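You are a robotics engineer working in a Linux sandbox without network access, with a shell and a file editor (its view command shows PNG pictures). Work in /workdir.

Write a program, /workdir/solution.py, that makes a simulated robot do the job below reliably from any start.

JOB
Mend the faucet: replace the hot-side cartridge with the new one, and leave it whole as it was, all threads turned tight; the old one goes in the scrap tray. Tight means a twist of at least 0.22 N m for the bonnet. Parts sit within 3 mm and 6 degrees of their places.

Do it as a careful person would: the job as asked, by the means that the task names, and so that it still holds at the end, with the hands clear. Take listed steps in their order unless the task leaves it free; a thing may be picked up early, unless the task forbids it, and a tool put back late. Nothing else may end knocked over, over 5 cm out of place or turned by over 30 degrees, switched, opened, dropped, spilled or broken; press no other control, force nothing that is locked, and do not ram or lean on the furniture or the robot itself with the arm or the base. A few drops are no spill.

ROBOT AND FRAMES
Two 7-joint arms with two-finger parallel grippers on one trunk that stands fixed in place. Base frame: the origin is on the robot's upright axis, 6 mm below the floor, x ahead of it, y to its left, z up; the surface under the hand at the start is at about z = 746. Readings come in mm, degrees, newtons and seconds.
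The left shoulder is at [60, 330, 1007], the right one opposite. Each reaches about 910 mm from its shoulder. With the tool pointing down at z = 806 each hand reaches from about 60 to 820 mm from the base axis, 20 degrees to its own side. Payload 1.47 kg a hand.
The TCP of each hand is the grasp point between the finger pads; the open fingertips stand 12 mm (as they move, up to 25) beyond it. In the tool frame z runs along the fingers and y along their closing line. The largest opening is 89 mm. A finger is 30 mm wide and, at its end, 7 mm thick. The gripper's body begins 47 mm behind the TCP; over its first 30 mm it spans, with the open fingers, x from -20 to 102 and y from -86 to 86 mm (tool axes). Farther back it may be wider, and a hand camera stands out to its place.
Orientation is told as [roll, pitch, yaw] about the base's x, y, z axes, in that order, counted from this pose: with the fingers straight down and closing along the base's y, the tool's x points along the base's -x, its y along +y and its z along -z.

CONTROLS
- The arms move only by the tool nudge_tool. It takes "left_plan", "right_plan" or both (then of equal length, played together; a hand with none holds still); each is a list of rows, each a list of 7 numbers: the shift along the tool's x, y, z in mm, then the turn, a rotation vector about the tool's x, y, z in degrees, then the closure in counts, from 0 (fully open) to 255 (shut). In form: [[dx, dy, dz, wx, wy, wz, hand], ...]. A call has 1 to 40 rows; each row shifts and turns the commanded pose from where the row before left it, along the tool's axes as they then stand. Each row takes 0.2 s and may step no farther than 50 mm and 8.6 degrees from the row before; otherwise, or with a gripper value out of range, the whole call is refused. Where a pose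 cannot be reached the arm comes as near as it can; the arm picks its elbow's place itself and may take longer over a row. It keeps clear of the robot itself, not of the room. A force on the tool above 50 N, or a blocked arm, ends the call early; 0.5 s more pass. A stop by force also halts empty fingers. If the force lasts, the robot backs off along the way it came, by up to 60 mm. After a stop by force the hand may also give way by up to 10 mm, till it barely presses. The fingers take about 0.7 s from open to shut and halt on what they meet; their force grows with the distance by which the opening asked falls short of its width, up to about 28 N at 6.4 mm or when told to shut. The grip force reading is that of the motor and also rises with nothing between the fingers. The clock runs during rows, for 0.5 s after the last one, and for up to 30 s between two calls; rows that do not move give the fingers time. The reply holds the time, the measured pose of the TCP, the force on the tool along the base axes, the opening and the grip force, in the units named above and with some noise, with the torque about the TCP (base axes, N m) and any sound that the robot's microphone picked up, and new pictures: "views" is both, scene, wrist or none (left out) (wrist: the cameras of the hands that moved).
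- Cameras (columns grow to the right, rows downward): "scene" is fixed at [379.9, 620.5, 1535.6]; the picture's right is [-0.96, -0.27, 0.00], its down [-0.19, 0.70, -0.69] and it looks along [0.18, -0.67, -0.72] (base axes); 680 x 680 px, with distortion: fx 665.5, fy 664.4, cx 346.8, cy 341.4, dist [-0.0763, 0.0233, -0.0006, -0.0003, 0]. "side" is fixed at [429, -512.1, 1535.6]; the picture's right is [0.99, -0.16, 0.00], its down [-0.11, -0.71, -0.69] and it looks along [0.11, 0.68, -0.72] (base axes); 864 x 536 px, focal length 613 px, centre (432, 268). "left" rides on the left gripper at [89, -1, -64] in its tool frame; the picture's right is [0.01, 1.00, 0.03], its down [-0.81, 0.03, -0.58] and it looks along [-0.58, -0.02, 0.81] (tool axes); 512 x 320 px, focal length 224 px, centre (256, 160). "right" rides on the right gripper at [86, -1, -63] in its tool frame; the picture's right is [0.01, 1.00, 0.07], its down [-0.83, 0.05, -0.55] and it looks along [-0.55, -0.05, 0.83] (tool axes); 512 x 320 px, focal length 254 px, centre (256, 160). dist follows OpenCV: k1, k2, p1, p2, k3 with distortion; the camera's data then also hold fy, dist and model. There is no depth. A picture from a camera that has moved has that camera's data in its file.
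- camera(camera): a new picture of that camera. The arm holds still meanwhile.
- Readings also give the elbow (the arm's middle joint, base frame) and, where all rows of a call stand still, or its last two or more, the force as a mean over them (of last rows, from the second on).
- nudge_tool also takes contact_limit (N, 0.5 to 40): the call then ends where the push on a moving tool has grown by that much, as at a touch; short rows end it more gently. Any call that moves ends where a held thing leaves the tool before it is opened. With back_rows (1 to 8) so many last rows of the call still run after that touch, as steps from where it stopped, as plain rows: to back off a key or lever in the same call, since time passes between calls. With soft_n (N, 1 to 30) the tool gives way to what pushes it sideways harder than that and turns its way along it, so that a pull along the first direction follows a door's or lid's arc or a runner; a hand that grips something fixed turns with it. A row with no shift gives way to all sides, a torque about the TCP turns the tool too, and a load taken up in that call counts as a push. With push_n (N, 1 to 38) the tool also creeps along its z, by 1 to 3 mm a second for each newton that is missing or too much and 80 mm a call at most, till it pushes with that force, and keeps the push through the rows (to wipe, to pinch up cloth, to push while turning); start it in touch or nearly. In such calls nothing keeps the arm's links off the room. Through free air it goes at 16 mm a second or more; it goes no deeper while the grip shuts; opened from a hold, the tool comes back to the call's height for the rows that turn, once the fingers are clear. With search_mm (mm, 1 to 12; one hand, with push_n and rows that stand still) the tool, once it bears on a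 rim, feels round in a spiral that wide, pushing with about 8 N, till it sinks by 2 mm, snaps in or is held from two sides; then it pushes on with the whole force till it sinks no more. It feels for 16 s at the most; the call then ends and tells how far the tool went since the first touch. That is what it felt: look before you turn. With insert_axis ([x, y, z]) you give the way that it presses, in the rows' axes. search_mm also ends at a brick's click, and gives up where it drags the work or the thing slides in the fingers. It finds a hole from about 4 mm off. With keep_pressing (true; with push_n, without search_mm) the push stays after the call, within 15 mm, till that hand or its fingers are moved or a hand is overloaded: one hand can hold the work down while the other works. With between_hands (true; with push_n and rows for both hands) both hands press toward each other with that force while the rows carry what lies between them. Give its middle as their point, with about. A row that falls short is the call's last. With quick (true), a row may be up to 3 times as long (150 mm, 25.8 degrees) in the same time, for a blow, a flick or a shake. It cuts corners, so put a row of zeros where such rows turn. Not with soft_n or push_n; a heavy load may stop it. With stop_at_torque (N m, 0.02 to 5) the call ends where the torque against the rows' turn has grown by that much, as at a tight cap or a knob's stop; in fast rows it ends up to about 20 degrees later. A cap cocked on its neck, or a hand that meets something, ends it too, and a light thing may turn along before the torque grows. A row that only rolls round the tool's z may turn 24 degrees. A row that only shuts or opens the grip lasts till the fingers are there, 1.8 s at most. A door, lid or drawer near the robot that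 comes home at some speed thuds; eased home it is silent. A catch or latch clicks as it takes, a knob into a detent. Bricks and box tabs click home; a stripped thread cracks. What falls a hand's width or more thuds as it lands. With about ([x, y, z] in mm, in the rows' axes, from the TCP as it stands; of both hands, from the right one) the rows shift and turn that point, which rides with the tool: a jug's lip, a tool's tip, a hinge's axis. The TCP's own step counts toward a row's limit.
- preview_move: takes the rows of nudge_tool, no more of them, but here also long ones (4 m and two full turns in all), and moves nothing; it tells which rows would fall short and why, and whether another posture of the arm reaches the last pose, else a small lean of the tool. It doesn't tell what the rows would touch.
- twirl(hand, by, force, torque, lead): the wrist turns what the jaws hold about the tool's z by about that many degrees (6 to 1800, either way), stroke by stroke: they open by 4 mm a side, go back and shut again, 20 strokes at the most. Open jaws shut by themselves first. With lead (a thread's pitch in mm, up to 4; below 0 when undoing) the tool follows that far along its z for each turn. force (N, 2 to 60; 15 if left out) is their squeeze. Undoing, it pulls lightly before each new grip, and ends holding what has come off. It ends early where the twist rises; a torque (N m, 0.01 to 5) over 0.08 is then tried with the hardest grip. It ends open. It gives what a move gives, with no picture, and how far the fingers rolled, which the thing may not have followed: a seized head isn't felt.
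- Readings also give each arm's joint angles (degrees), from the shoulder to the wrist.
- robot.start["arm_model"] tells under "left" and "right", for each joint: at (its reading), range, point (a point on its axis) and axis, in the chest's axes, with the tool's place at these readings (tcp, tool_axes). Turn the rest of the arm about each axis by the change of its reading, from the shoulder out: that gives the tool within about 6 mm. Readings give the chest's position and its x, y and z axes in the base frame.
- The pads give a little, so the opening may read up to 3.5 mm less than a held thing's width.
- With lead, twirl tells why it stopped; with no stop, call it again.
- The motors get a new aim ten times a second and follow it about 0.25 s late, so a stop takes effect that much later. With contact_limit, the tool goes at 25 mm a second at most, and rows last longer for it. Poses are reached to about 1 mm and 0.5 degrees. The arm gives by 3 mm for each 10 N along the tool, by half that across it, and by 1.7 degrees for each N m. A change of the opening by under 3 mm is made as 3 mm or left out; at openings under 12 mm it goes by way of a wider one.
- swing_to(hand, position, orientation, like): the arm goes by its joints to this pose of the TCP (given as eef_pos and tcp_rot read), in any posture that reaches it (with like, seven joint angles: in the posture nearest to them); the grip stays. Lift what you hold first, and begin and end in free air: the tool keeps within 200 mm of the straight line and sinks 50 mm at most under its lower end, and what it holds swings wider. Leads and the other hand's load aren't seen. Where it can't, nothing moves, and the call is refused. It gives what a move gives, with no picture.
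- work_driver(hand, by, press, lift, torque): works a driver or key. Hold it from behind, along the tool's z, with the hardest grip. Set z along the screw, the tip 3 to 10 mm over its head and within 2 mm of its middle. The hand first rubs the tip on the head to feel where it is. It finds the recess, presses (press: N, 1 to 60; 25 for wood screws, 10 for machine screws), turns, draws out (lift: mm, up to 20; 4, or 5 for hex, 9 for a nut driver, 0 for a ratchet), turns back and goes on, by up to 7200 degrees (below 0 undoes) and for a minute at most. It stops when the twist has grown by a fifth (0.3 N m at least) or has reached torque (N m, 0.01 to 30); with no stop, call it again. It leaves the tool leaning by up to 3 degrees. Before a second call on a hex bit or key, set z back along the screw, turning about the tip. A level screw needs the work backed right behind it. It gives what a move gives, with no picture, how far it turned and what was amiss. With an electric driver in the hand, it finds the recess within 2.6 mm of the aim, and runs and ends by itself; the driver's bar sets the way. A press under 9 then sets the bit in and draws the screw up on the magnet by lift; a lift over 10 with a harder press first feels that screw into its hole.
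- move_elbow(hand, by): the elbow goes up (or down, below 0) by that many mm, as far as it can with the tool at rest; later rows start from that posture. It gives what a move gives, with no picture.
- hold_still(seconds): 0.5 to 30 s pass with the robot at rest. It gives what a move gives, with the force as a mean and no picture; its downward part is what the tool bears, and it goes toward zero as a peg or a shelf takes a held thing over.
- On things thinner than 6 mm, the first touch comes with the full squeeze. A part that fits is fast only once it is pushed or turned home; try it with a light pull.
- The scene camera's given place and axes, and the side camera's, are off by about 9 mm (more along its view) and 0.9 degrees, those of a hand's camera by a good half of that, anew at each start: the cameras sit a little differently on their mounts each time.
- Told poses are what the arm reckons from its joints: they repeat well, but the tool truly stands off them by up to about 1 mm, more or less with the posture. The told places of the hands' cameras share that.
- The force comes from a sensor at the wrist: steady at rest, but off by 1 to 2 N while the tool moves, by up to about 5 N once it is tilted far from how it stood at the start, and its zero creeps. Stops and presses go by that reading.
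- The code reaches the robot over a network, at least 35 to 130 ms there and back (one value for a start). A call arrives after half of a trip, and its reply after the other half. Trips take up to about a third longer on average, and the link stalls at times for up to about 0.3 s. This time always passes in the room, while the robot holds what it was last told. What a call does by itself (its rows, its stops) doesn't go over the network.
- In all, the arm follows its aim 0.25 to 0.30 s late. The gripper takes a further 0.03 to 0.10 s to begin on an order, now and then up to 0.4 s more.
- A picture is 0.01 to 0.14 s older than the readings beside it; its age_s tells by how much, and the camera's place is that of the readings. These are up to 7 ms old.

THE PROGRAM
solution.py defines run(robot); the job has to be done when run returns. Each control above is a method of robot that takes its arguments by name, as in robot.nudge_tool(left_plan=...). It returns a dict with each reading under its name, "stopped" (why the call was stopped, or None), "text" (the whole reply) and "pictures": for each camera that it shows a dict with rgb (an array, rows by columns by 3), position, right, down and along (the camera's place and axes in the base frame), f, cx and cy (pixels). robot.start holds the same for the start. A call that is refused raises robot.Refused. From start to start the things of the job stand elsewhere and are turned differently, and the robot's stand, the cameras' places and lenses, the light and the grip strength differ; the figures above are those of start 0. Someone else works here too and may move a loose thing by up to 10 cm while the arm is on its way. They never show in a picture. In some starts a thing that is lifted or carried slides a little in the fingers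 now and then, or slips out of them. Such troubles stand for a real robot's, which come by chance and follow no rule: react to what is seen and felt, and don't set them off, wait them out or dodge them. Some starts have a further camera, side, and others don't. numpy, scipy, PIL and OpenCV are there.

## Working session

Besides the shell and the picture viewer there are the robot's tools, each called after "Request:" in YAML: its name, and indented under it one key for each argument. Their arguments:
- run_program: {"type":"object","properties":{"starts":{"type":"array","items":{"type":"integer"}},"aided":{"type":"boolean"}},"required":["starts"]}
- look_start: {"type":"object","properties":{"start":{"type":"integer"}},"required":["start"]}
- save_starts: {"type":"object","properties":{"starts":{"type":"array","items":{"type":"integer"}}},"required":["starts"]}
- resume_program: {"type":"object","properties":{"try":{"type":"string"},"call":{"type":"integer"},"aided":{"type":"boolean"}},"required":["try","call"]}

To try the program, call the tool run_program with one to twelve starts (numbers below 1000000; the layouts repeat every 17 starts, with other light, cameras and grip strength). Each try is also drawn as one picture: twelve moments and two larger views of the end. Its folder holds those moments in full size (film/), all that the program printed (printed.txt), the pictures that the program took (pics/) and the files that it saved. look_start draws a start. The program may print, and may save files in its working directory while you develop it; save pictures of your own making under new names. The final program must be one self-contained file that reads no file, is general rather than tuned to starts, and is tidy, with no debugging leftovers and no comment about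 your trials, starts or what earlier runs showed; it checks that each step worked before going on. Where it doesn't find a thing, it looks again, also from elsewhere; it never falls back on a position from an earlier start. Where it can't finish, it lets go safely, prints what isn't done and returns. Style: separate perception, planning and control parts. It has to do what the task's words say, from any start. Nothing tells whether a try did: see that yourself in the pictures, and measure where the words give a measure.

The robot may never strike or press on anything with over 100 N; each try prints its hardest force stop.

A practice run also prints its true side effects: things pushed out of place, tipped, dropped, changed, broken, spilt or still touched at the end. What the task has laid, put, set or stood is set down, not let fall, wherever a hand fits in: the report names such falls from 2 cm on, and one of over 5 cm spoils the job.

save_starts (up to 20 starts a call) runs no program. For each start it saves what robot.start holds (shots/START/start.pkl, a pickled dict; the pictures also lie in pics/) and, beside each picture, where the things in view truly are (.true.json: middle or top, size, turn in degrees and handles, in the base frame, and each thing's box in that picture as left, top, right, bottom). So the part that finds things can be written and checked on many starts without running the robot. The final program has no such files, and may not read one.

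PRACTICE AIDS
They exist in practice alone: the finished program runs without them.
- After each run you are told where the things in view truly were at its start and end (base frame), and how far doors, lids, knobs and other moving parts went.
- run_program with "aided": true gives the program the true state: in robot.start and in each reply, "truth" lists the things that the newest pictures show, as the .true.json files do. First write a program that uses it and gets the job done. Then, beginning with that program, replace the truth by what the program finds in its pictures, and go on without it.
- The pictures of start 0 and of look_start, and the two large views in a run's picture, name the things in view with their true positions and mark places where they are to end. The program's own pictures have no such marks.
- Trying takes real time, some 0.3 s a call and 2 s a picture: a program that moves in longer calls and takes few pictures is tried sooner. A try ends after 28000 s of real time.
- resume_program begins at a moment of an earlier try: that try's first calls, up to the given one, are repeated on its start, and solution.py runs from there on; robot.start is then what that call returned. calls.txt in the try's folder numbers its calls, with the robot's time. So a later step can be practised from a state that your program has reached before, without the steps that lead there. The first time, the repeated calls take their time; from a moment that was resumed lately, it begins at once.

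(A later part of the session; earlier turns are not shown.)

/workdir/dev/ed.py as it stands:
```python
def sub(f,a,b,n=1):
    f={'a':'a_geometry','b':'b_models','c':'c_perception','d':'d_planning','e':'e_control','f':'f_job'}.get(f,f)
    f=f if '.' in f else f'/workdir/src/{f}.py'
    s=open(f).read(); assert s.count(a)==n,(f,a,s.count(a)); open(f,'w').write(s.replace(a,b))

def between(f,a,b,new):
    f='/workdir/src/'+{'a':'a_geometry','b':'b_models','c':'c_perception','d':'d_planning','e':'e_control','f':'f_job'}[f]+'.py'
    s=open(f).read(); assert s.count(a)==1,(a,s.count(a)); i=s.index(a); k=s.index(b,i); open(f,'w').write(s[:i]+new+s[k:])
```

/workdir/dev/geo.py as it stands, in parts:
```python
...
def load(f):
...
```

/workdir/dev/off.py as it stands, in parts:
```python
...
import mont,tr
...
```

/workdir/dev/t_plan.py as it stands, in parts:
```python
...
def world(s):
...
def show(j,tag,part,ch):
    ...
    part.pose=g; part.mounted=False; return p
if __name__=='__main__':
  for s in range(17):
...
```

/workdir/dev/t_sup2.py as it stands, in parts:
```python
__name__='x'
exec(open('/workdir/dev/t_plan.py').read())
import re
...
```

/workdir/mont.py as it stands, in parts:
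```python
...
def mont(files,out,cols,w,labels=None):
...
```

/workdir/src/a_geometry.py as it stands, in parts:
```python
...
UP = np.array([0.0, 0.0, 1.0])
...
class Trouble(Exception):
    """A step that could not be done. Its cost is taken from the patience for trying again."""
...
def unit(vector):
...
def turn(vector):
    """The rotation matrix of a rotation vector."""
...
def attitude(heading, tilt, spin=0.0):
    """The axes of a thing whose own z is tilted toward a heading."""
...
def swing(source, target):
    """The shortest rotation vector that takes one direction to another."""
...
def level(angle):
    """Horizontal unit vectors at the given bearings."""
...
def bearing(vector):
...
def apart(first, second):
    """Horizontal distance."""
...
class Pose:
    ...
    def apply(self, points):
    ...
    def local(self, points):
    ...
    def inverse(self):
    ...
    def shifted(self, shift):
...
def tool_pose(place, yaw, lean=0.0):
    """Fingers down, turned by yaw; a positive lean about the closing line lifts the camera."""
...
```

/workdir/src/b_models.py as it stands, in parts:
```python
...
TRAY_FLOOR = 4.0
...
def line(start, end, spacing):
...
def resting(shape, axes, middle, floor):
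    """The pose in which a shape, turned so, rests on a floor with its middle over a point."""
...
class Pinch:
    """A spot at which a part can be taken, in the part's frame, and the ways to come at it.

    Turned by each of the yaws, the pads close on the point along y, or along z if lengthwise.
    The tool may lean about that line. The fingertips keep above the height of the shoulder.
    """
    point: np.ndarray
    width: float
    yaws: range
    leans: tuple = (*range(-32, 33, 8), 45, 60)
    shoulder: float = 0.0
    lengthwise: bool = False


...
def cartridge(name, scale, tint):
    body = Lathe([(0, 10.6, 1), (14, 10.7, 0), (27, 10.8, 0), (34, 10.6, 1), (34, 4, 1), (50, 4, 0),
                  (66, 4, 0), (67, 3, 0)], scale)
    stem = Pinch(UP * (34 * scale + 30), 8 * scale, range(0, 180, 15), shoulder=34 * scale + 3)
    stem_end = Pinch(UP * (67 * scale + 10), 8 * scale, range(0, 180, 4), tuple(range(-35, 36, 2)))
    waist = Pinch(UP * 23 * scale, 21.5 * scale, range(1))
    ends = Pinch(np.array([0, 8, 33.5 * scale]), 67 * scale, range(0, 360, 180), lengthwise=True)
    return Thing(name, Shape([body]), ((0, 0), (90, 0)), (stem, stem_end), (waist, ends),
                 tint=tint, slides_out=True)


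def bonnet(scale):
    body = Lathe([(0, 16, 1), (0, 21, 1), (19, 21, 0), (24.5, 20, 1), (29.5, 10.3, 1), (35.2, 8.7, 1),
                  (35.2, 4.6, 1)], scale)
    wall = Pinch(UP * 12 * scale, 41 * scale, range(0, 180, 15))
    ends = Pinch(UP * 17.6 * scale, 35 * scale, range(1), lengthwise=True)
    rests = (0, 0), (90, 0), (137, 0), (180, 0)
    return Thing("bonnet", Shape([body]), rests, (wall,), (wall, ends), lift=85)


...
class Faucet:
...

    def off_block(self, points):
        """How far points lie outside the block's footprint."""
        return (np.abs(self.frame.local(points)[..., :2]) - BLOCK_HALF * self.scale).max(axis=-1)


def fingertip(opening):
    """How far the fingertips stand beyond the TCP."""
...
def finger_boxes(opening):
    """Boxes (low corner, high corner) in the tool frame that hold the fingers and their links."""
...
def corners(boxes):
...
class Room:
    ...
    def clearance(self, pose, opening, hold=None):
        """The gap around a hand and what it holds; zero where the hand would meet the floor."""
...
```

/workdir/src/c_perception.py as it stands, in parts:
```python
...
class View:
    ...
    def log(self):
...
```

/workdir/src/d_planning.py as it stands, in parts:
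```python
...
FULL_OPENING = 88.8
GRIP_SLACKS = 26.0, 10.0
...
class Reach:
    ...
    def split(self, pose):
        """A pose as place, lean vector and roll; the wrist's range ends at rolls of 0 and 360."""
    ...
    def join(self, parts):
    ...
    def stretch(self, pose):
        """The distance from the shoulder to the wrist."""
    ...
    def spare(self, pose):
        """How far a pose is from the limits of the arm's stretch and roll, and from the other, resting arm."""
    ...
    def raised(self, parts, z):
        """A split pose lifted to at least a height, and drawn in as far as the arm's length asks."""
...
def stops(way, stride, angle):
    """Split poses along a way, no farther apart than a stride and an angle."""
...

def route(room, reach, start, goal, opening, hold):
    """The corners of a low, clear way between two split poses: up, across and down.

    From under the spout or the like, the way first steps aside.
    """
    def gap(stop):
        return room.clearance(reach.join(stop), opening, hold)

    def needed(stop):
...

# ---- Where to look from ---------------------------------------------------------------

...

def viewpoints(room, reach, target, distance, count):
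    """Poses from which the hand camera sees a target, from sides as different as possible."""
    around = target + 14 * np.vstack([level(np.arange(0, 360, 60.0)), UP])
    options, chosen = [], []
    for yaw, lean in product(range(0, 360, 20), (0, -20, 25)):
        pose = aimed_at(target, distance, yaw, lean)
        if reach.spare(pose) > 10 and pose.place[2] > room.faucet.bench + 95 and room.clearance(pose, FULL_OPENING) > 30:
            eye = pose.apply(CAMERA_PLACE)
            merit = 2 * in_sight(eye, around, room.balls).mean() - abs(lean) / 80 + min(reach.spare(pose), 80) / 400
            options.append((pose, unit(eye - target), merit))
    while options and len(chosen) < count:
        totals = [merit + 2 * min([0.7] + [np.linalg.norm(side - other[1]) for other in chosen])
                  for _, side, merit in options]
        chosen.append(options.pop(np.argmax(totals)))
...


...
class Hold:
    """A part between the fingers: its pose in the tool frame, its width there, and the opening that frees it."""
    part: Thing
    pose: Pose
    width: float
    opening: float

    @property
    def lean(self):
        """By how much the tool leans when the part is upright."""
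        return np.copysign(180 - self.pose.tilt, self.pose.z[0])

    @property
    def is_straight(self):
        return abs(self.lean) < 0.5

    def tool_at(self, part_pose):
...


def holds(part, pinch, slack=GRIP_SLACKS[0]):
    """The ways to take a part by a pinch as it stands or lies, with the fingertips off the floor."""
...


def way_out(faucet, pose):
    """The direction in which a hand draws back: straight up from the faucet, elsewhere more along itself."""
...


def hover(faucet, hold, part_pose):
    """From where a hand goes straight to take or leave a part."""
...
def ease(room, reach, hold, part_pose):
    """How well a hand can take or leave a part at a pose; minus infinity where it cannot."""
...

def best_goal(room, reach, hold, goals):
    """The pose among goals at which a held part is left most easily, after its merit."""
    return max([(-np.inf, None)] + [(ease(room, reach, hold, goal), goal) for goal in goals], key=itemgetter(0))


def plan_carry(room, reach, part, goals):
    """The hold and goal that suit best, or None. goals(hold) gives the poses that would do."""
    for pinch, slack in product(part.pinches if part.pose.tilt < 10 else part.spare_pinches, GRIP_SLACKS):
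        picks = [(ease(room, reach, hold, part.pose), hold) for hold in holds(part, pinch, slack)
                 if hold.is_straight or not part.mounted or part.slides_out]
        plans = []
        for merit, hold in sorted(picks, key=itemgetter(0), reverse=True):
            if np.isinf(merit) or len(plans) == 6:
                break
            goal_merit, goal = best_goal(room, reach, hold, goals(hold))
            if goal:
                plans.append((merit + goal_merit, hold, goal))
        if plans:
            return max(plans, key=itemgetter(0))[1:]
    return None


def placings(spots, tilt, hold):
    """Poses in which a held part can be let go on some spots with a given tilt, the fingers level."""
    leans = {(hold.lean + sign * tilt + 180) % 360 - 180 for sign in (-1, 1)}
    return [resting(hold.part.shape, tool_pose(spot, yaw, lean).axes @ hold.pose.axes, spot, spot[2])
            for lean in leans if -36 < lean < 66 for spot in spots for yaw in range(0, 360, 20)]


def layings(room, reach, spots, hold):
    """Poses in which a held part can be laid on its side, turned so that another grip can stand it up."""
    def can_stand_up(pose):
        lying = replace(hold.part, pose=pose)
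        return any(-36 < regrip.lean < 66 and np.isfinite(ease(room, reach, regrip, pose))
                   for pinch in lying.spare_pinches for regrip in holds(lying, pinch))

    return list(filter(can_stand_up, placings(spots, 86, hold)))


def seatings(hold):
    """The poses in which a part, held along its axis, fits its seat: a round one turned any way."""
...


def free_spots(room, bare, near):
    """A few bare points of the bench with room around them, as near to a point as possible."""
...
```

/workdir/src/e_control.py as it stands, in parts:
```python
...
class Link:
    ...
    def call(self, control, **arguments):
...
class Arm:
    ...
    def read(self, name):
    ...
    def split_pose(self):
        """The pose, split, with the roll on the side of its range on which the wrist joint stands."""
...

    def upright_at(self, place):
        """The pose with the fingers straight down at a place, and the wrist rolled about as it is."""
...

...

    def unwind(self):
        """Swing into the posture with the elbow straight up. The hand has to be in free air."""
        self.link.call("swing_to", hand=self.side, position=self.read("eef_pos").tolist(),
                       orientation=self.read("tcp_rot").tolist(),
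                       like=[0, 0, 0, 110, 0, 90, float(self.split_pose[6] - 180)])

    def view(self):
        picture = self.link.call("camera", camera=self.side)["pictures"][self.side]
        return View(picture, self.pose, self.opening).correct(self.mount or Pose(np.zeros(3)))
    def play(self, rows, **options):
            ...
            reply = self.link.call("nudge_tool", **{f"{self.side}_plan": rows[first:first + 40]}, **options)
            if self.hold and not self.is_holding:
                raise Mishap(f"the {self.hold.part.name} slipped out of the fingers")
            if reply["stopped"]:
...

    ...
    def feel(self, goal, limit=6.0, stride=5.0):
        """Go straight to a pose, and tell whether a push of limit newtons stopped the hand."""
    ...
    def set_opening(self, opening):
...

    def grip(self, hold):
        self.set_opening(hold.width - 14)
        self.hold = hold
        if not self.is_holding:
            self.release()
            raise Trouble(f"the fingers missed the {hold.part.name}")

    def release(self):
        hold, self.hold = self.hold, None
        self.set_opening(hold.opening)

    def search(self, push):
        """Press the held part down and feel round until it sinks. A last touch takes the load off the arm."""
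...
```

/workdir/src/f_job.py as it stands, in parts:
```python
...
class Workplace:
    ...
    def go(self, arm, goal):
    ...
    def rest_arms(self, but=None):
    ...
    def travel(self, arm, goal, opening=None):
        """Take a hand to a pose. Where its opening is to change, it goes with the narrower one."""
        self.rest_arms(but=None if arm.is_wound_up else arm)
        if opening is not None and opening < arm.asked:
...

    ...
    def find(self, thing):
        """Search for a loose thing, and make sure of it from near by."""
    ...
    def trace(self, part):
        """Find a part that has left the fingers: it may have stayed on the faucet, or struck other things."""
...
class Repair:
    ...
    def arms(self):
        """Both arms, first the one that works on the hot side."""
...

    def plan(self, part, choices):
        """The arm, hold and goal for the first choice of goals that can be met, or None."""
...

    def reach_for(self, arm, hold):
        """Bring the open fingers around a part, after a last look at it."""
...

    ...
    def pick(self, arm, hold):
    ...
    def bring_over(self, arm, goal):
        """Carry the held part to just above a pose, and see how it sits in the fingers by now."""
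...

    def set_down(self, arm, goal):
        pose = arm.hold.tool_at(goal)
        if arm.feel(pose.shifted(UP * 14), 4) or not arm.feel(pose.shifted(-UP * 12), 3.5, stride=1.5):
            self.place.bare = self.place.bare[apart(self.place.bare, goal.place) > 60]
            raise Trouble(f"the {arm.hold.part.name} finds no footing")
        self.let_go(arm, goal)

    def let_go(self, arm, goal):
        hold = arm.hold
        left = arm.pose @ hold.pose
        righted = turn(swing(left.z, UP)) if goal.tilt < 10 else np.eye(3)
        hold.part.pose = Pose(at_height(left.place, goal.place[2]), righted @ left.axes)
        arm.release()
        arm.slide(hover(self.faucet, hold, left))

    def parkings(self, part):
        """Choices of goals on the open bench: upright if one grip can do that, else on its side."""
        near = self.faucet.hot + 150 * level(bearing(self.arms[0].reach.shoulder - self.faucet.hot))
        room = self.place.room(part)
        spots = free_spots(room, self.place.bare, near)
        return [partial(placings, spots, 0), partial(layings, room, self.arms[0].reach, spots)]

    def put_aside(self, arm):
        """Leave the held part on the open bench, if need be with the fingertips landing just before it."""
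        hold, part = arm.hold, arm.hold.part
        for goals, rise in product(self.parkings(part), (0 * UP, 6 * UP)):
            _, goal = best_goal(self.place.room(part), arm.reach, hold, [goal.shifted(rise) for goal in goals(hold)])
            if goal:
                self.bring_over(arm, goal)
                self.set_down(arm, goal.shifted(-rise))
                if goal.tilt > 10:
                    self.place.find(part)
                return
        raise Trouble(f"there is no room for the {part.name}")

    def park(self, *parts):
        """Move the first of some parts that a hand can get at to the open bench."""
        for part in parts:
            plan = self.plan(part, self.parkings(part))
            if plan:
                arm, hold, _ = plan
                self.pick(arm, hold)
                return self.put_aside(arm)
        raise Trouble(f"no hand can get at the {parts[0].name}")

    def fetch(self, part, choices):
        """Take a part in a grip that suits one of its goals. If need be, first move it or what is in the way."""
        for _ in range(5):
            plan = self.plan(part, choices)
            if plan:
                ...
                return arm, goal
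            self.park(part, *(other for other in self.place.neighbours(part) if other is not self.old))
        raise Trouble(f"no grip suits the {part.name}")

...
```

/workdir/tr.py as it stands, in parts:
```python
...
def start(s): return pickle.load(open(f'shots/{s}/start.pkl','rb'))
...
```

View /workdir/my/m.png

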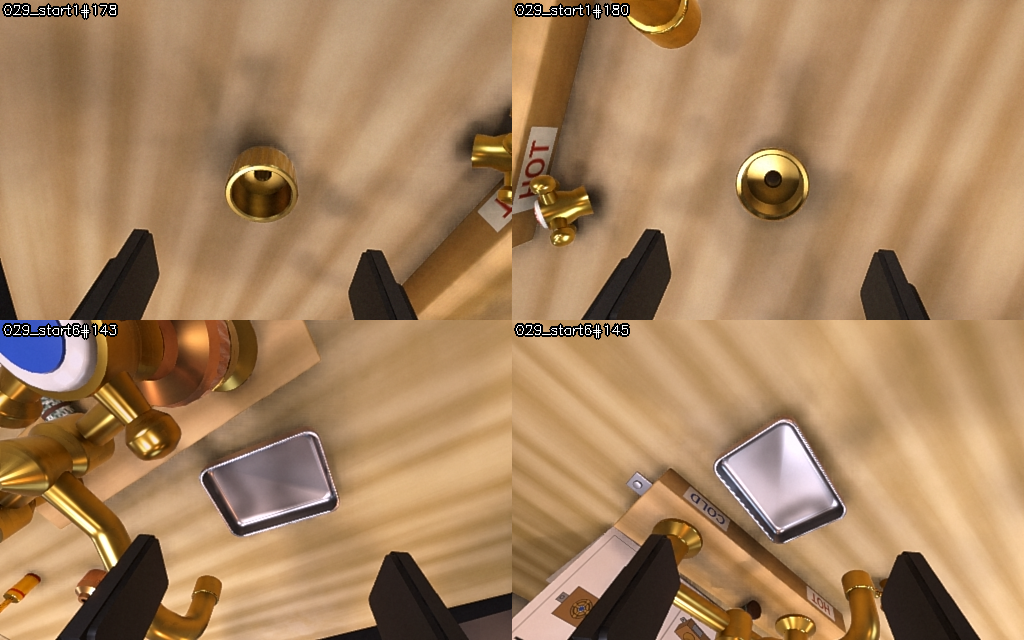

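```bash
cd /workdir && cat > dev/slips.py <<'E'
import re,glob,sys,numpy as np
for f in sorted(g for a in sys.argv[1:] for g in glob.glob(f'runs/{a}*/log.txt')):
    L=open(f).read().split('\n'); hot=None
    for i,l in enumerate(L):
        m=re.search(r"'hot c', (\[.*?\]).*'cold ', (\[.*?\])",l)
        if m and hot is None: hot,cold=[np.array(eval(x),float) for x in m.groups()]; ey=(hot-cold)[:2]/np.linalg.norm((hot-cold)[:2]); ex=np.array([ey[1],-ey[0]])
        m=re.match(r'TROUBLE the (.*) slipped',l)
        if m:
            key={'handle':'hot c','bonnet':'bonne','old cartridge':'hot-s','new cartridge':'new c'}[m[1]]
            c=[x for x in L[:i] if x.startswith('#') and ' pic ' not in x][-1]
            p=np.array(re.search(r'\[(.*?)\]',c)[1].split(),float)
            j=next(k for k in range(i,len(L)) if L[k].startswith(('STEP','END')))
            T=[t for x in L[i-1:j] for t in re.findall(r"\('%s', (\[.*?\]), (-?\d+), (\d+)"%key,x)]
            loc=lambda q:'(%4.0f %4.0f %4.0f)'%((q-hot)[:2]@ex,(q-hot)[:2]@ey,q[2]-hot[2]+163)
            print(f[5:-8].ljust(12),key,c.split()[2].split('>')[-1].ljust(6),'hand',loc(p),'-> lies',*( (loc(np.array(eval(T[-1][0]),float)),'tilt',T[-1][2]) if T else ''))
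E
python dev/slips.py 01 02; python - <<'E'
import pickle
s=pickle.load(open('/workdir/shots/0/start.pkl','rb'))
for j in s['arm_model']['left']['joints'] if 'joints' in s['arm_model']['left'] else s['arm_model']['left'].items(): print(j)
E
```

```text
022_start16  bonne sweep  hand (-151  124  127) -> lies (-157  135   12) tilt 0
022_start16  new c sweep  hand (-191   16  205) -> lies (-272   62    5) tilt 90
022_start16  new c sweep  hand (-255   10  153) -> lies (-261  -78    5) tilt 90
022_start16  new c feel   hand (-279  -30   52) -> lies (-251  -28    5) tilt 90
022_start9   hot-s feel   hand (-228   65  116) -> lies (-233   68   37) tilt 0
023_start6   new c sweep  hand ( -84   91  190) -> lies ( -94   60    7) tilt 90
023_start9   hot c sweep  hand (-146    7  107) -> lies (-220  -11   18) tilt 180
029_start1   hot c sweep  hand (-148   21  210) -> lies ( -78   19   10) tilt 52
029_start1   bonne sweep  hand (-166   -1  104) -> lies (-217  -41   12) tilt 138
029_start1   bonne feel   hand (-222  -37   64) -> lies (-216  -49   11) tilt 180
029_start11  hot c sweep  hand (-143   57  206) -> lies (-110   41   20) tilt 0
029_start13  hot c feel   hand (-116   90   73) -> lies
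029_start15  new c sweep  hand ( -15   47  209) -> lies ( -15  254   20) tilt 90
029_start15  new c feel   hand ( -24  254   83) -> lies ( -21  255   20) tilt 90
029_start5   bonne feel   hand (-241   35   76) -> lies (-237   35   19) tilt 0
029_start5   hot c feel   hand (-139   34   69) -> lies (-169   36   18) tilt 52
029_start5   hot c sweep  hand (-156   39  162) -> lies ( -48   72   15) tilt 0
029_start6   hot-s feel   hand (  -0   -1  213) -> lies ( -84  -39   31) tilt 0
029_start6   hot-s sweep  hand ( -96  -79  256) -> lies (  40  -74   39) tilt 90
('at', [57.79, -39.78, -21.23, 119.7, -13.5, 97.94, -140.64])
('range', [[-175.0, 175.0], [-116.0, 118.0], [-175.0, 175.0], [-3.0, 181.0], [-175.0, 175.0], [-95.0, 178.0], [-175.0, 175.0]])
('point', [[60.0, 330.0, 0.0], [60.0, 330.0, 0.0], [-39.9, 488.6, 225.2], [-3.8, 466.9, 256.5], [262.3, 272.8, 378.1], [262.3, 272.8, 378.1], [321.1, 224.7, 281.1]])
('axis', [[0.0, 0.0, -1.0], [0.8461, 0.5331, 0.0], [0.3411, -0.5413, -0.7685], [0.6403, 0.7324, -0.2317], [-0.7668, 0.627, -0.1373], [0.633, 0.7741, -0.0005], [0.0009, -0.0001, 1.0]])
('slides', [False, False, False, False, False, False, False])
('tcp', [320.9, 224.7, 131.3])
('tool_axes', [[-1.0, -0.0015, 0.0009], [-0.0015, 1.0, 0.0001], [-0.0009, 0.0001, -1.0]])
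```

```bash
cd /workdir && cp -r src /tmp/src_v29 && cat > /tmp/e.py <<'E'
exec(open('/workdir/dev/ed.py').read())
# --- models: no lengthwise pinches
sub('b','''    Turned by each of the yaws, the pads close on the point along y, or along z if lengthwise.
    The tool may lean about that line. The fingertips keep above the height of the shoulder.
''','''    Turned by each of the yaws, the pads close along y on the point. The tool may lean about that line,
    while the fingertips keep above the height of the shoulder.
''')
sub('b','    lengthwise: bool = False\n','')
sub('b','''    ends = Pinch(np.array([0, 8, 33.5 * scale]), 67 * scale, range(0, 360, 180), lengthwise=True)
''','')
sub('b','(waist, ends)','(waist,)')
sub('b','''    ends = Pinch(UP * 17.6 * scale, 35 * scale, range(1), lengthwise=True)
''','')
sub('b','(wall, ends)','(wall,)')
# --- routes
between('d','def route(room','# ---- Where to look from','''def crossing(reach, first, last, detour, z):
    """Split poses from first to last by way of some points, at the height z but for ramps to higher ends."""
    way = np.linspace(first, last, len(detour) + 2)
    way[1:-1, :2] = detour[:, :2]
    for stop in [first, *stops(way, 33, 360)]:
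        ramp = max(end[2] - 1.2 * max(apart(stop, end) - 65, 0) for end in (first, last))
        yield reach.raised(np.r_[stop[:2], ramp, stop[3:]], z)


def hazard(faucet, way, hold):
    """How bad a way is for a part that falls: worse the higher it is, and the nearer to the faucet."""
    places = np.array([way[0], *stops(way, 12, 2.5)])[:, :3]
    nearness = np.exp(-apart(places[:, None], faucet.balls[::3, :3]).min(axis=1) / 80)
    return (places[:, 2] - faucet.bench - hold.pose.place[2]) @ (0.15 + nearness)


def route(room, reach, start, goal, opening, hold):
    """A clear way between two split poses: up, across and down.

    From under the spout or the like, it first steps aside. A part is carried low and round the faucet.
    """
    def gap(stop):
        return room.clearance(reach.join(stop), opening, hold)

    def needed(stop):
        """Near its ends a way may be as narrow as they are."""
        return min(25, *(min(0.7 * width, width - 1) + 0.2 * apart(stop, end) for end, width in ends))

    def is_clear(way):
        return all(gap(stop) >= needed(stop) for stop in stops(way, 12, 8))

    def foot_of_climb(end):
        steps = [(0, 0)] + list(product((25, 50, 90), range(0, 360, 45)))
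        for foot in (end + np.r_[length * level(heading), 0, 0, 0, 0] for length, heading in steps):
            if reach.stretch(reach.join(foot)) <= max(645, reach.stretch(reach.join(end))):
                if is_clear([end, foot, reach.raised(foot, faucet.bench + 260)]):
                    return foot
        return end

    faucet = room.faucet
    ends = [(end, gap(end)) for end in (start, goal)]
    first, last = foot_of_climb(start), foot_of_climb(goal)
    lowest = max(min(start[2], goal[2]), faucet.bench + (0 if hold else 160))
    ways = [[start, first, *crossing(reach, first, last, detour, lowest + rise), last, goal]
            for detour in faucet.detours(first, last)[:None if hold else 1] for rise in range(0, 325, 25)]
    for way in sorted(ways, key=lambda way: hazard(faucet, way, hold)) if hold else ways:
        if is_clear(way):
            return way
    raise Trouble("there is no clear way for the hand")


''')
sub('b','''    def off_block(self, points):''','''    def detours(self, start, end):
        """Points by which to go from one place to another: none, then ever wider round the spout."""
        (x0, y0), (x1, y1) = self.frame.local(np.array([start[:3], end[:3]]))[:, :2]
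        front = -150 * self.scale
        points = self.frame.apply([(min(x0, front), y0, 0), (front - 90, 0, 0), (min(x1, front), y1, 0)])
        return [points[choice] for choice in ([], [0], [2], [0, 1], [1, 2], [0, 1, 2])]

    def off_block(self, points):''')
# --- holds
sub('d','''    """A part between the fingers: its pose in the tool frame, its width there, and the opening that frees it."""
''','''    """A part between the fingers: its pose in the tool frame, its width there, and the opening that frees it.

    In a rough hold the part may turn as the fingers shut.
    """
''')
sub('d','''    opening: float

''','''    opening: float
    rough: bool = False

''')
between('d','def holds(part','def way_out','''def pad_on(point, axes, lean, width, floor, least_share=0.0):
    """The tool's pose that has a point between the pads and keeps above a floor, or None.

    The point lies at a share of the way from the TCP to the pads' edge.
    """
    pads = corners(finger_boxes(width)[[0, 4]])
    to_edge = axes @ [np.clip(-lean / 2, -15, 15), 0, fingertip(width)]
    share = max((point[2] + (pads @ axes[2]).min() - floor) / to_edge[2], least_share)
    return Pose(point - share * to_edge, axes) if share < 0.78 else None


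def holds(part, pinch, slack=GRIP_SLACKS[0]):
    """The ways to take a part by a pinch as it stands or lies, with the fingers opened by some slack."""
    floor = part.foot + pinch.shoulder + 2.5
    for yaw, sign in product(pinch.yaws, (1, -1)):
        turned = part.pose @ Pose(np.zeros(3), turn(UP * yaw))
        point, closing = turned.apply(pinch.point), sign * turned.axes[:, 1]
        slope, slant = abs(closing[2]), turn(swing(level(bearing(closing)), closing))
        for lean in pinch.leans if slope < 0.3 else ():
            axes = slant @ tool_pose(point, bearing(closing) - 90, lean).axes
            tool = pad_on(point, axes, lean, pinch.width, floor + slope * slack / 2)
            if tool:
                yield Hold(part, tool.inverse() @ part.pose, pinch.width, min(pinch.width + slack, FULL_OPENING))


def rough_holds(part):
    """Ways to take a part across any side with the fingertips, good only for moving it into the open."""
    outline = part.pose.apply(part.shape.points)
    for share, yaw, lean in product((0.25, 0.55, 0.85), range(0, 360, 15), (0, -25, 25, 50, 70)):
        point = part.pose.apply(UP * share * part.shape.height)
        tool = pad_on(point, tool_pose(point, yaw, lean).axes, lean, 0, part.foot + 1.5, least_share=0.65)
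        if tool:
            x, y, z = tool.local(outline).T
            across = np.r_[-4, 4, y[(np.abs(x) < 21) & (z < fingertip(0) + 6)]]
            width, centred = np.ptp(across), tool.shifted(tool.axes[:, 1] * (across.min() + across.max()) / 2)
            if width + GRIP_SLACKS[-1] < FULL_OPENING:
                yield Hold(part, centred.inverse() @ part.pose, width, width + GRIP_SLACKS[-1], rough=True)


''')
sub('b','''    @property
    def balls(self):
        points = self.pose.apply(self.shape.points[::2])''','''    @property
    def foot(self):
        """The height of its lowest point."""
        return self.pose.apply(self.shape.points)[:, 2].min()

    @property
    def balls(self):
        points = self.pose.apply(self.shape.points[::2])''')
between('d','def best_goal(','def seatings','''def best_goal(room, reach, hold, goals):
    """The pose among goals at which a held part is left most easily and with least turning, after its merit."""
    def roll(pose):
        return reach.split(hold.tool_at(pose))[6]

    merits = [(ease(room, reach, hold, goal) - abs(roll(goal) - roll(hold.part.pose)) / 120, goal) for goal in goals]
    return max([(-np.inf, None)] + merits, key=itemgetter(0))


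def best_carry(room, reach, candidates, goals):
    """The hold among some candidates and the goal that suit best, or None."""
    picks = [(ease(room, reach, hold, hold.part.pose), hold) for hold in candidates]
    plans = []
    for merit, hold in sorted(picks, key=itemgetter(0), reverse=True):
        if np.isinf(merit) or len(plans) == 6:
            break
        goal_merit, goal = best_goal(room, reach, hold, goals(hold))
        if goal:
            plans.append((merit + goal_merit, hold, goal))
    return max(plans, key=itemgetter(0))[1:] if plans else None


def plan_carry(room, reach, part, goals):
    """The hold and goal for the first pinch that will do, or None. goals(hold) gives the poses to choose from."""
    for pinch, slack in product(part.pinches if part.pose.tilt < 10 else part.spare_pinches, GRIP_SLACKS):
        allowed = [hold for hold in holds(part, pinch, slack) if hold.is_straight or not part.mounted or part.slides_out]
        plan = best_carry(room, reach, allowed, goals)
        if plan:
            return plan
    return None


def plan_rough_carry(room, reach, part, goals):
    return None if part.mounted else best_carry(room, reach, rough_holds(part), goals)


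def placings(spots, tilt, hold):
    """Poses in which a held part can be let go on some spots with a given tilt, the fingers level."""
    leans = {(hold.lean + sign * tilt + 180) % 360 - 180 for sign in (-1, 1) if not hold.rough}
    return [resting(hold.part.shape, tool_pose(spot, yaw, lean).axes @ hold.pose.axes, spot, spot[2])
            for lean in leans if -36 < lean < 66 for spot in spots for yaw in range(0, 360, 20)]


def layings(room, reach, spots, tilt, hold):
    """Poses in which a held part can be laid on its side, turned so that another grip can stand it up."""
    def can_stand_up(pose):
        lying = replace(hold.part, pose=pose)
        return any(-36 < regrip.lean < 66 and np.isfinite(ease(room, reach, regrip, pose))
                   for pinch in lying.spare_pinches for regrip in holds(lying, pinch))

    return list(filter(can_stand_up, placings(spots, tilt, hold)))


def shiftings(spots, hold):
    """Poses on some spots in which a held part lies as it lay before, but for a turn about the upright."""
    return [resting(hold.part.shape, turn(UP * yaw) @ hold.part.pose.axes, spot, spot[2])
            for spot in spots for yaw in range(0, 360, 30)]


''')
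# --- control
between('e','    def grip(self, hold)','    def release','''    def grip(self, hold):
        self.set_opening(0 if hold.rough else hold.width - 14)
        if hold.rough:
            hold.width = max(self.opening, 6)
        self.hold = hold
        if not self.is_holding:
            self.release()
            raise Trouble(f"the fingers missed the {hold.part.name}")

''')
between('e','    @property\n    def is_holding','    def upright_at','''    @property
    def is_holding(self):
        if self.hold and self.hold.rough:
            return self.opening > 3
        return self.hold is not None and abs(self.opening - self.hold.width) < 2 + 0.12 * self.hold.width

''')
sub('e','''        if hold.rough:
            hold.width = max(self.opening, 6)
''','')
between('e','    def unwind','    def view','''    def unwind(self):
        """Swing into the posture with the elbow straight up, if there is a way. The hand has to be in free air."""
        with suppress(Trouble):
            self.link.call("swing_to", hand=self.side, position=self.read("eef_pos").tolist(),
                           orientation=self.read("tcp_rot").tolist(),
                           like=[0, 0, 0, 110, 0, 90, float(self.split_pose[6] - 180)])

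''')
sub('e','''            if self.hold and not self.is_holding:
                raise Mishap''','''            if self.hold and "left the tool" in (reply["stopped"] or ""):
                self.link.call("hold_still", seconds=1)
            if self.hold and not self.is_holding:
                raise Mishap''')
# --- job
sub('f','self.rest_arms(but=None if arm.is_wound_up else arm)','self.rest_arms(but=None if arm.is_wound_up and not arm.hold else arm)')
between('f','    def plan(self, part, choices)','    def reach_for','''    def plan(self, part, choices, planner=plan_carry):
        """The arm, hold and goal for the first choice of goals that can be met, or None."""
        if part.pose is None:
            self.place.find(part)
        for goals, arm in product(choices, self.arms):
            plan = planner(self.place.room(part), arm.reach, part, goals)
            if plan:
                return arm, *plan
        return None

''')
between('f','    def set_down(self','    def let_go','''    def set_down(self, arm, goal):
        """Lower the held part until it touches, and let go. Look for it if it may not stand as planned."""
        part, pose = arm.hold.part, arm.hold.tool_at(goal)
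        arm.feel(pose.shifted(UP * 14), 4)
        if not arm.feel(pose.shifted(-UP * 30), 3.5, stride=1.5):
            self.place.bare = self.place.bare[apart(self.place.bare, goal.place) > 60]
            raise Trouble(f"the {part.name} finds no footing")
        is_doubtful = arm.hold.rough or goal.tilt > 10 or abs(arm.pose.place - pose.place)[2] > 8
        self.let_go(arm, goal)
        if is_doubtful:
            self.place.trace(part)

''')
between('f','    def parkings(self','    def fetch','''    def parkings(self, part):
        """Choices of goals on the open bench: upright, nearly so, on its side, and last as it lay."""
        faucet, room = self.faucet, self.place.room(part)
        near = faucet.hot + 80 * unit(faucet.hot - faucet.cold) - 160 * faucet.frame.axes[:, 0]
        spots = free_spots(room, self.place.bare, near)
        return [*(partial(placings, spots, tilt) for tilt in (0, 15)),
                *(partial(layings, room, self.arms[0].reach, spots, tilt) for tilt in (86, 100)),
                partial(shiftings, spots)]

    def put_aside(self, arm):
        """Leave the held part on the open bench, if need be with the fingertips landing just before it."""
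        hold, part = arm.hold, arm.hold.part
        for goals, rise in product(self.parkings(part), (0 * UP, 6 * UP)):
            _, goal = best_goal(self.place.room(part), arm.reach, hold, [goal.shifted(rise) for goal in goals(hold)])
            if goal:
                self.bring_over(arm, goal)
                return self.set_down(arm, goal.shifted(-rise))
        raise Trouble(f"there is no room for the {part.name}")

    def park(self, *parts):
        """Move the first of some parts that a hand can get at to the open bench."""
        for part in parts:
            choices = self.parkings(part)
            plan = self.plan(part, choices) or self.plan(part, choices[-1:], plan_rough_carry)
            if plan:
                arm, hold, _ = plan
                self.pick(arm, hold)
                return self.put_aside(arm)
        raise Trouble(f"no hand can get at the {parts[0].name}")

''')
sub('f','if other is not self.old))','if other not in (self.old, self.tray)))')
E
python /tmp/e.py; grep -n "Hold(" src/*; grep -h -B1 -A2 "left the tool" runs/029_start1/log.txt | grep -v "^  *T" | cut -c1-170
```

```text
src/d_planning.py:180:                yield Hold(part, tool.inverse() @ part.pose, pinch.width, min(pinch.width + slack, FULL_OPENING))
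src/d_planning.py:194:                yield Hold(part, centred.inverse() @ part.pose, width, width + GRIP_SLACKS[-1], rough=True)
#51 t154 bring_over>travel>sweep left_p=14 [547.3 199.7 968.2] [  0.3   0.2 140.2] F [-0.2 -0.1  0.2] Mz -0.03 w 48.0 j-20,-27 heard: thud stopped in row 9 (left hand): t
TROUBLE the handle slipped out of the fingers
--
#71 t287 bring_over>travel>sweep left_p=29 [528.2 178.2 861.7] [  0.    0.1 160. ] F [ 0.1 -0.1 -0.2] Mz 0.0 w 31.2 j-10,-4 heard: thud stopped in row 29 (left hand): the
TROUBLE the bonnet slipped out of the fingers
--
   * refine [473.7 140.3 770.5] tilt137 yaw73 s0.41 d[-0.7  0.2 -0. ] 0.0s
#167 t525 pick>slide>feel left_p=19 contac=12 [469.8 146.6 821.6] [-10.3   0.   62.2] F [ 0.2 -0.1 -0.7] Mz -0.01 w 31.2 j69,-72 stopped in row 9 (left hand): the held th
TROUBLE the bonnet slipped out of the fingers
```

```bash
cd /workdir && nproc && cat > dev/t_mc.py <<'E'
import os; os.environ['OMP_NUM_THREADS']=os.environ['OPENBLAS_NUM_THREADS']='1'
src=open('/workdir/dev/t_plan.py').read().replace("__name__=='__main__'","False"); exec(src)
from multiprocessing import Pool
def one(i):
    rng=np.random.default_rng(i); j=world(int(rng.integers(17))); F=j.faucet
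    part=[j.new,j.new,j.bonnet,j.handle][i%4]; j.place.things=[part,j.tray]+([j.old] if part is not j.new else []); part.mounted=False
    room=j.place.room(part)
    while True:
        p=F.frame.apply([rng.uniform(-200,100),rng.uniform(-100,260),0]); t,s=part.rests[rng.integers(len(part.rests))]
        if part is j.new: t=90
        part.pose=resting(part.shape,attitude(rng.uniform(0,360),t,s),p,room.floor(p)); q=part.pose.apply(part.shape.points)
        if (q[:,2]>room.floor(q)-.1).all() and (np.linalg.norm(q[::5,None]-room.balls[:,:3],axis=2)-room.balls[:,3]).min()>-2 and (j.place.leaflet.local(q)[:,0]<3).all(): break
    t0=time.time(); arm=j.arms[0]; j.place.arms=[arm]; ch=j.parkings(part); kind=None
    for k,(c,pl) in enumerate([(c,plan_carry) for c in ch]+[(ch[-1],plan_rough_carry)]):
        plan=j.plan(part,[c],pl)
        if plan: kind=k; break
    if plan:
        _,h,g=plan; sp=arm.reach.split
        try:
            route(j.place.room(),arm.reach,sp(tool_pose([450,300,1000],120)),sp(hover(F,h,part.pose)),h.opening,None)
            route(room,arm.reach,sp(hover(F,h,part.pose)),sp(hover(F,h,g)),h.width,h)
        except Trouble: kind=9
    return part.name,t,F.frame.local(part.middle),kind,time.time()-t0,bearing(F.frame.axes.T@part.pose.z)
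if __name__=='__main__':
    R=Pool(int(sys.argv[2])).map(one,range(int(sys.argv[1])),1)
    from collections import Counter
    for k,v in sorted(Counter((r[0],r[1],str(r[3])) for r in R).items()): print(k,v,end='; ')
    print('max t',max(r[4] for r in R))
    im=np.full((700,900,3),255,np.uint8); P=lambda x,y:(int(560-2*y),int(240-2*x))
    cv2.rectangle(im,P(44,157),P(-44,-157),(0,0,0)); cv2.line(im,P(0,0),P(-140,0),(0,160,200),8); cv2.line(im,P(0,100),P(0,-100),(0,160,200),8)
    for n,t,p,k,_,b in R:
        c=(0,0,255) if k is None else (255,0,255) if k==9 else (255,120,0) if k==5 else (0,170,0)
        if n=='new': d=level(b)*25; cv2.arrowedLine(im,P(*(p-d)[:2]),P(*(p+d)[:2]),c,2)
        else: cv2.putText(im,n[0]+str(t),P(*p[:2]),0,.45,c,1)
    cv2.imwrite('my/m.png',im)
E
time timeout 570 python dev/t_mc.py 160 4
```

```text
2
('bonnet', 0, '0') 5; ('bonnet', 0, '5') 1; ('bonnet', 0, 'None') 1; ('bonnet', 90, '1') 4; ('bonnet', 90, '2') 5; ('bonnet', 90, 'None') 4; ('bonnet', 137, '2') 8; ('bonnet', 137, 'None') 1; ('bonnet', 180, '4') 10; ('bonnet', 180, 'None') 1; ('handle', 0, '0') 4; ('handle', 39, '0') 3; ('handle', 39, '9') 1; ('handle', 42, '0') 8; ('handle', 42, '2') 1; ('handle', 42, 'None') 6; ('handle', 51, '1') 2; ('handle', 51, '2') 3; ('handle', 51, '5') 3; ('handle', 51, 'None') 2; ('handle', 180, '2') 5; ('handle', 180, 'None') 2; ('new', 90, '0') 19; ('new', 90, '1') 14; ('new', 90, '2') 16; ('new', 90, '5') 17; ('new', 90, 'None') 14; max t 148.92050123214722
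real	4m55.247s
user	8m54.806s
sys	0m0.476s
```

View /workdir/my/m.png

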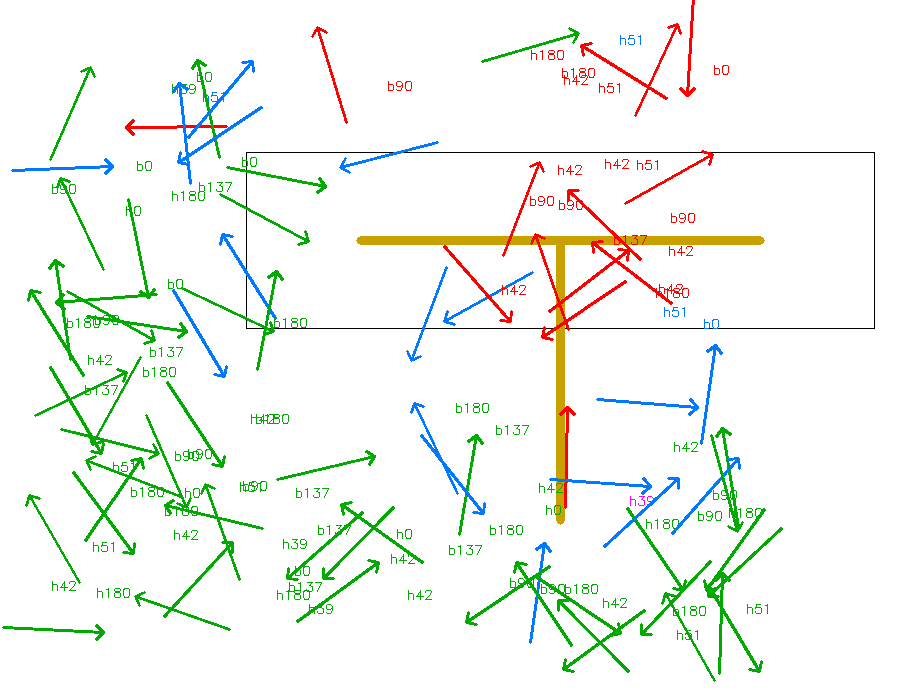

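```bash
cd /workdir && cat > /tmp/e.py <<'E'
exec(open('/workdir/dev/ed.py').read())
between('d','def rough_holds(part)','def way_out','''def rough_holds(part):
    """Ways to take a part across any side with the fingertips, good only for moving it into the open."""
    outline, floor = part.pose.apply(part.shape.points), part.foot + 1.5
    points = part.pose.apply(np.outer((0.15, 0.4, 0.65, 0.9), UP * part.shape.height))
    for point, yaw, lean, cant in product(points, range(0, 360, 15), (0, -25, 25, 45, 60, 72, 84), (0, -12, 12)):
        axes = tool_pose(point, yaw, lean).axes @ turn([cant, 0, 0])
        x, y, z = ((outline - point) @ axes).T
        across = np.r_[-4, 4, y[(np.abs(x - np.clip(lean / 3, -10, 10)) < 21) & (z < 14)]]
        width, middle = np.ptp(across), point + axes[:, 1] * (across.min() + across.max()) / 2
        tool = pad_on(middle, axes, lean, width, floor + abs(cant) / 12, least_share=0.65)
        if tool and width + GRIP_SLACKS[-1] < FULL_OPENING:
            yield Hold(part, tool.inverse() @ part.pose, width, width + GRIP_SLACKS[-1], rough=True)


''')
sub('d','any(-36 < regrip.lean < 66 and','any(-50 < regrip.lean < 80 and')
E
python /tmp/e.py; sed -i 's/rng.uniform(-200,100),rng.uniform(-100,260)/rng.uniform(-60,110),rng.uniform(-60,190)/; s/enumerate(\[(c,plan_carry) for c in ch\]+/enumerate([(c,plan_carry) for c in ch[-1:]]+/; s/k==5 else/k==1 else/' dev/t_mc.py; time timeout 570 python dev/t_mc.py 90 2
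cat > dev/t_b.py <<'E'
src=open('/workdir/dev/t_plan.py').read().replace("__name__=='__main__'","False"); exec(src)
for s,tilt in ((1,180),(2,180),(1,137),(1,90),(2,90)):
  for hd in (0,100,200):
    j=world(s); p=j.bonnet; p.mounted=False; j.place.things.remove(j.new); p.pose=resting(p.shape,attitude(hd,tilt),np.array([475,134,0.]),j.faucet.bench); j.place.arms=j.arms[:1]
    show(j,f'{tilt}',p,j.parkings(p))
  print()
E
python dev/t_b.py
```

```text
('bonnet', 0, 'None') 4; ('bonnet', 90, '0') 1; ('bonnet', 90, '1') 1; ('bonnet', 90, 'None') 3; ('bonnet', 137, '1') 2; ('bonnet', 137, 'None') 4; ('bonnet', 180, '0') 2; ('bonnet', 180, '1') 2; ('bonnet', 180, 'None') 3; ('handle', 0, 'None') 1; ('handle', 39, 'None') 2; ('handle', 42, '0') 1; ('handle', 42, '1') 1; ('handle', 42, 'None') 5; ('handle', 51, '1') 3; ('handle', 51, 'None') 3; ('handle', 180, '0') 1; ('handle', 180, 'None') 5; ('new', 90, '0') 5; ('new', 90, '1') 11; ('new', 90, 'None') 30; max t 2.011451244354248
180 l l164 t100 gap22/92 35s | 180 l l164 t100 gap25/92 35s | 180 l l164 t100 gap21/92 36s | 
180 l l180 t180 gap59/27 94s | 180 l l180 t180 gap54/26 92s | 180 l l-180 t180 gap49/41 92s | 
137 l l138 t86 gap27/32 5s | 137 l l106 t86 gap38/103 6s | 137 l l-105 t86 gap35/104 6s | 
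90 l l90 t86 gap20/121 5s | 90 l l-30 t15 gap55/29 1s | 90 l l-30 t15 gap29/27 1s | 
90 l l90 t86 gap50/62 5s | 90 l l-30 t15 gap74/30 1s | 90 l l-30 t15 gap70/62 1s | 
real	0m41.858s
user	1m21.929s
sys	0m0.307s
```

View /workdir/my/m.png

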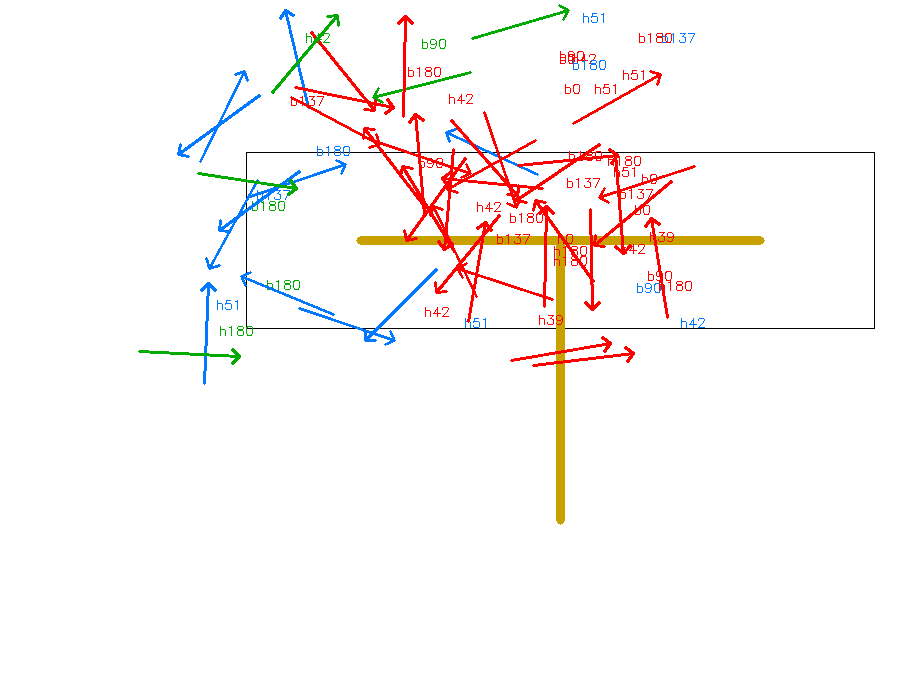

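```bash
cd /workdir && cat > /tmp/e.py <<'E'
exec(open('/workdir/dev/ed.py').read())
sub('d','''    return list(filter(can_stand_up, placings(spots, tilt, hold)))''','''    return [pose for pose in placings(spots, tilt, hold)
            if np.isfinite(ease(room, reach, hold, pose)) and can_stand_up(pose)]''')
sub('f','''                partial(shiftings, spots)]''','''                *(partial(placings, spots, tilt) for tilt in (135,) if part.pose.tilt > 160),
                partial(shiftings, spots)]''')
sub('f','upright, nearly so, on its side, and last as it lay.','from upright to ever more tilted, and last as it lay.')
sub('f','''        if part.pose is None:
            self.place.find(part)
        for goals, arm in product''','''        for goals, arm in product''')
sub('f','''        for _ in range(5):
            plan = self.plan(part, choices)''','''        if part.pose is None:
            self.place.find(part)
        for _ in range(6):
            plan = self.plan(part, choices)''')
E
python /tmp/e.py; python dev/t_b.py; cat > dev/t_mc2.py <<'E'
s=open('/workdir/dev/t_mc.py').read(); s=s[:s.index('    t0=time.time()')]; exec(s+'''
    reach=j.arms[0].reach; H=list(rough_holds(part)); G=np.array([room.clearance(h.tool_at(part.pose),h.opening) for h in H]); S=np.array([max(a.reach.spare(h.tool_at(part.pose)) for a in j.arms) for h in H])
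    E=np.array([max(ease(room,a.reach,h,part.pose) for a in j.arms) if g>3 else -np.inf for h,g in zip(H,G)])
    def exits(h):
        p=h.tool_at(part.pose)
        return any(all(room.clearance(p.shifted(d*k),h.opening)>3 and room.gap(part.pose.shifted(d*k),part.shape.box)>-1 for k in (12,24,36,50)) for d in [UP,-p.z]+[unit(level(float(b))+UP*u) for b in range(0,360,45) for u in (.3,1.2)])
    X=any(exits(h) for h,g,s in zip(H,G,S) if g>3 and s>0)
    return (G>1).any(),(G>3).any(),((G>3)&(S>0)).any(),X,np.isfinite(E).any()
''')
R=np.array(Pool(2).map(one,range(90),1)); print(R.sum(axis=0))
E
python dev/t_mc2.py
```

```text
180 l l164 t100 gap22/92 7s | 180 l l164 t100 gap25/92 7s | 180 l l164 t100 gap21/92 7s | 
180 l l-164 t135 gap30/76 10s | 180 l l-164 t135 gap37/64 10s | 180 l l-164 t135 gap43/74 9s | 
137 l l138 t86 gap27/32 4s | 137 l l106 t86 gap38/103 5s | 137 l l-105 t86 gap35/104 5s | 
90 l l90 t86 gap20/121 6s | 90 l l-30 t15 gap55/29 1s | 90 l l-30 t15 gap29/27 1s | 
90 l l90 t86 gap50/62 5s | 90 l l-30 t15 gap74/30 1s | 90 l l-30 t15 gap70/62 1s | 
[65 56 41 40 36]
```

```bash
cd /workdir && cat > dev/t_route.py <<'E'
src=open('/workdir/dev/t_plan.py').read().replace("__name__=='__main__'","False"); exec(src)
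ims=[]
for s in map(int,sys.argv[1:]):
    j=world(s); F=j.faucet; im=np.full((420,700,3),255,np.uint8); P=lambda p:(int(400-(p[1]-F.frame.place[1])*.9),int(90-(p[0]-F.frame.place[0])*.9))
    for b in j.place.room().solids: cv2.circle(im,P(b),int(b[3]*.9),(150,200,220),-1)
    m,*e=j.tray.pose.apply([(x,0,TRAY_FLOOR) for x in(0,-22,22)])
    for part,ch,c in ((j.handle,None,(0,0,255)),(j.bonnet,None,(0,150,0)),(j.old,[partial(placings,x,0) for x in([m],e)],(0,0,0)),(j.new,[seatings],(255,0,0)),(j.new,[seatings],(255,0,255))):
        if part.mounted and part is j.new: break
        p=j.plan(part,ch or j.parkings(part)); part.mounted=bool(p) and part is j.new
        arm,h,g=p or j.plan(part,j.parkings(part)); sp=arm.reach.split; t=time.time()
        way=route(j.place.room(part),arm.reach,sp(hover(F,h,part.pose)),sp(hover(F,h,g)),h.width,h); S=[way[0],*stops(way,36,7.5)]
        print(s,part.name,'rows',len(S),'roll %.0f'%(way[-1][6]-way[0][6]),'%.1fs'%(time.time()-t),end=' | ')
        for i,q in enumerate(S):
            cv2.circle(im,P(q),2,c,-1)
            if i%2==0: cv2.putText(im,'%.0f'%(q[2]-F.bench-h.pose.place[2]),P(q),0,.4,c)
        part.pose=g
    print(); ims.append(im)
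mont.mont(ims,'my/m.png',2,700,sys.argv[1:])
E
python dev/t_route.py 6 9 12 13
```

```text
6 handle rows 16 roll -1 0.1s | 6 bonnet rows 11 roll -3 0.1s | 6 old rows 19 roll 41 0.2s | 6 new rows 13 roll -5 0.1s | 
9 handle rows 13 roll -1 0.1s | 9 bonnet rows 14 roll 1 0.1s | 9 old rows 21 roll 9 0.4s | 9 new rows 13 roll 0 0.2s | 
12 handle rows 16 roll 3 0.1s | 12 bonnet rows 13 roll -0 0.1s | 12 old rows 19 roll -1 0.3s | 12 new rows 24 roll -7 0.4s | 12 new rows 15 roll -8 0.2s | 
13 handle rows 14 roll 2 0.1s | 13 bonnet rows 13 roll 4 0.1s | 13 old rows 25 roll -6 0.3s | 13 new rows 11 roll -8 0.1s | 
```

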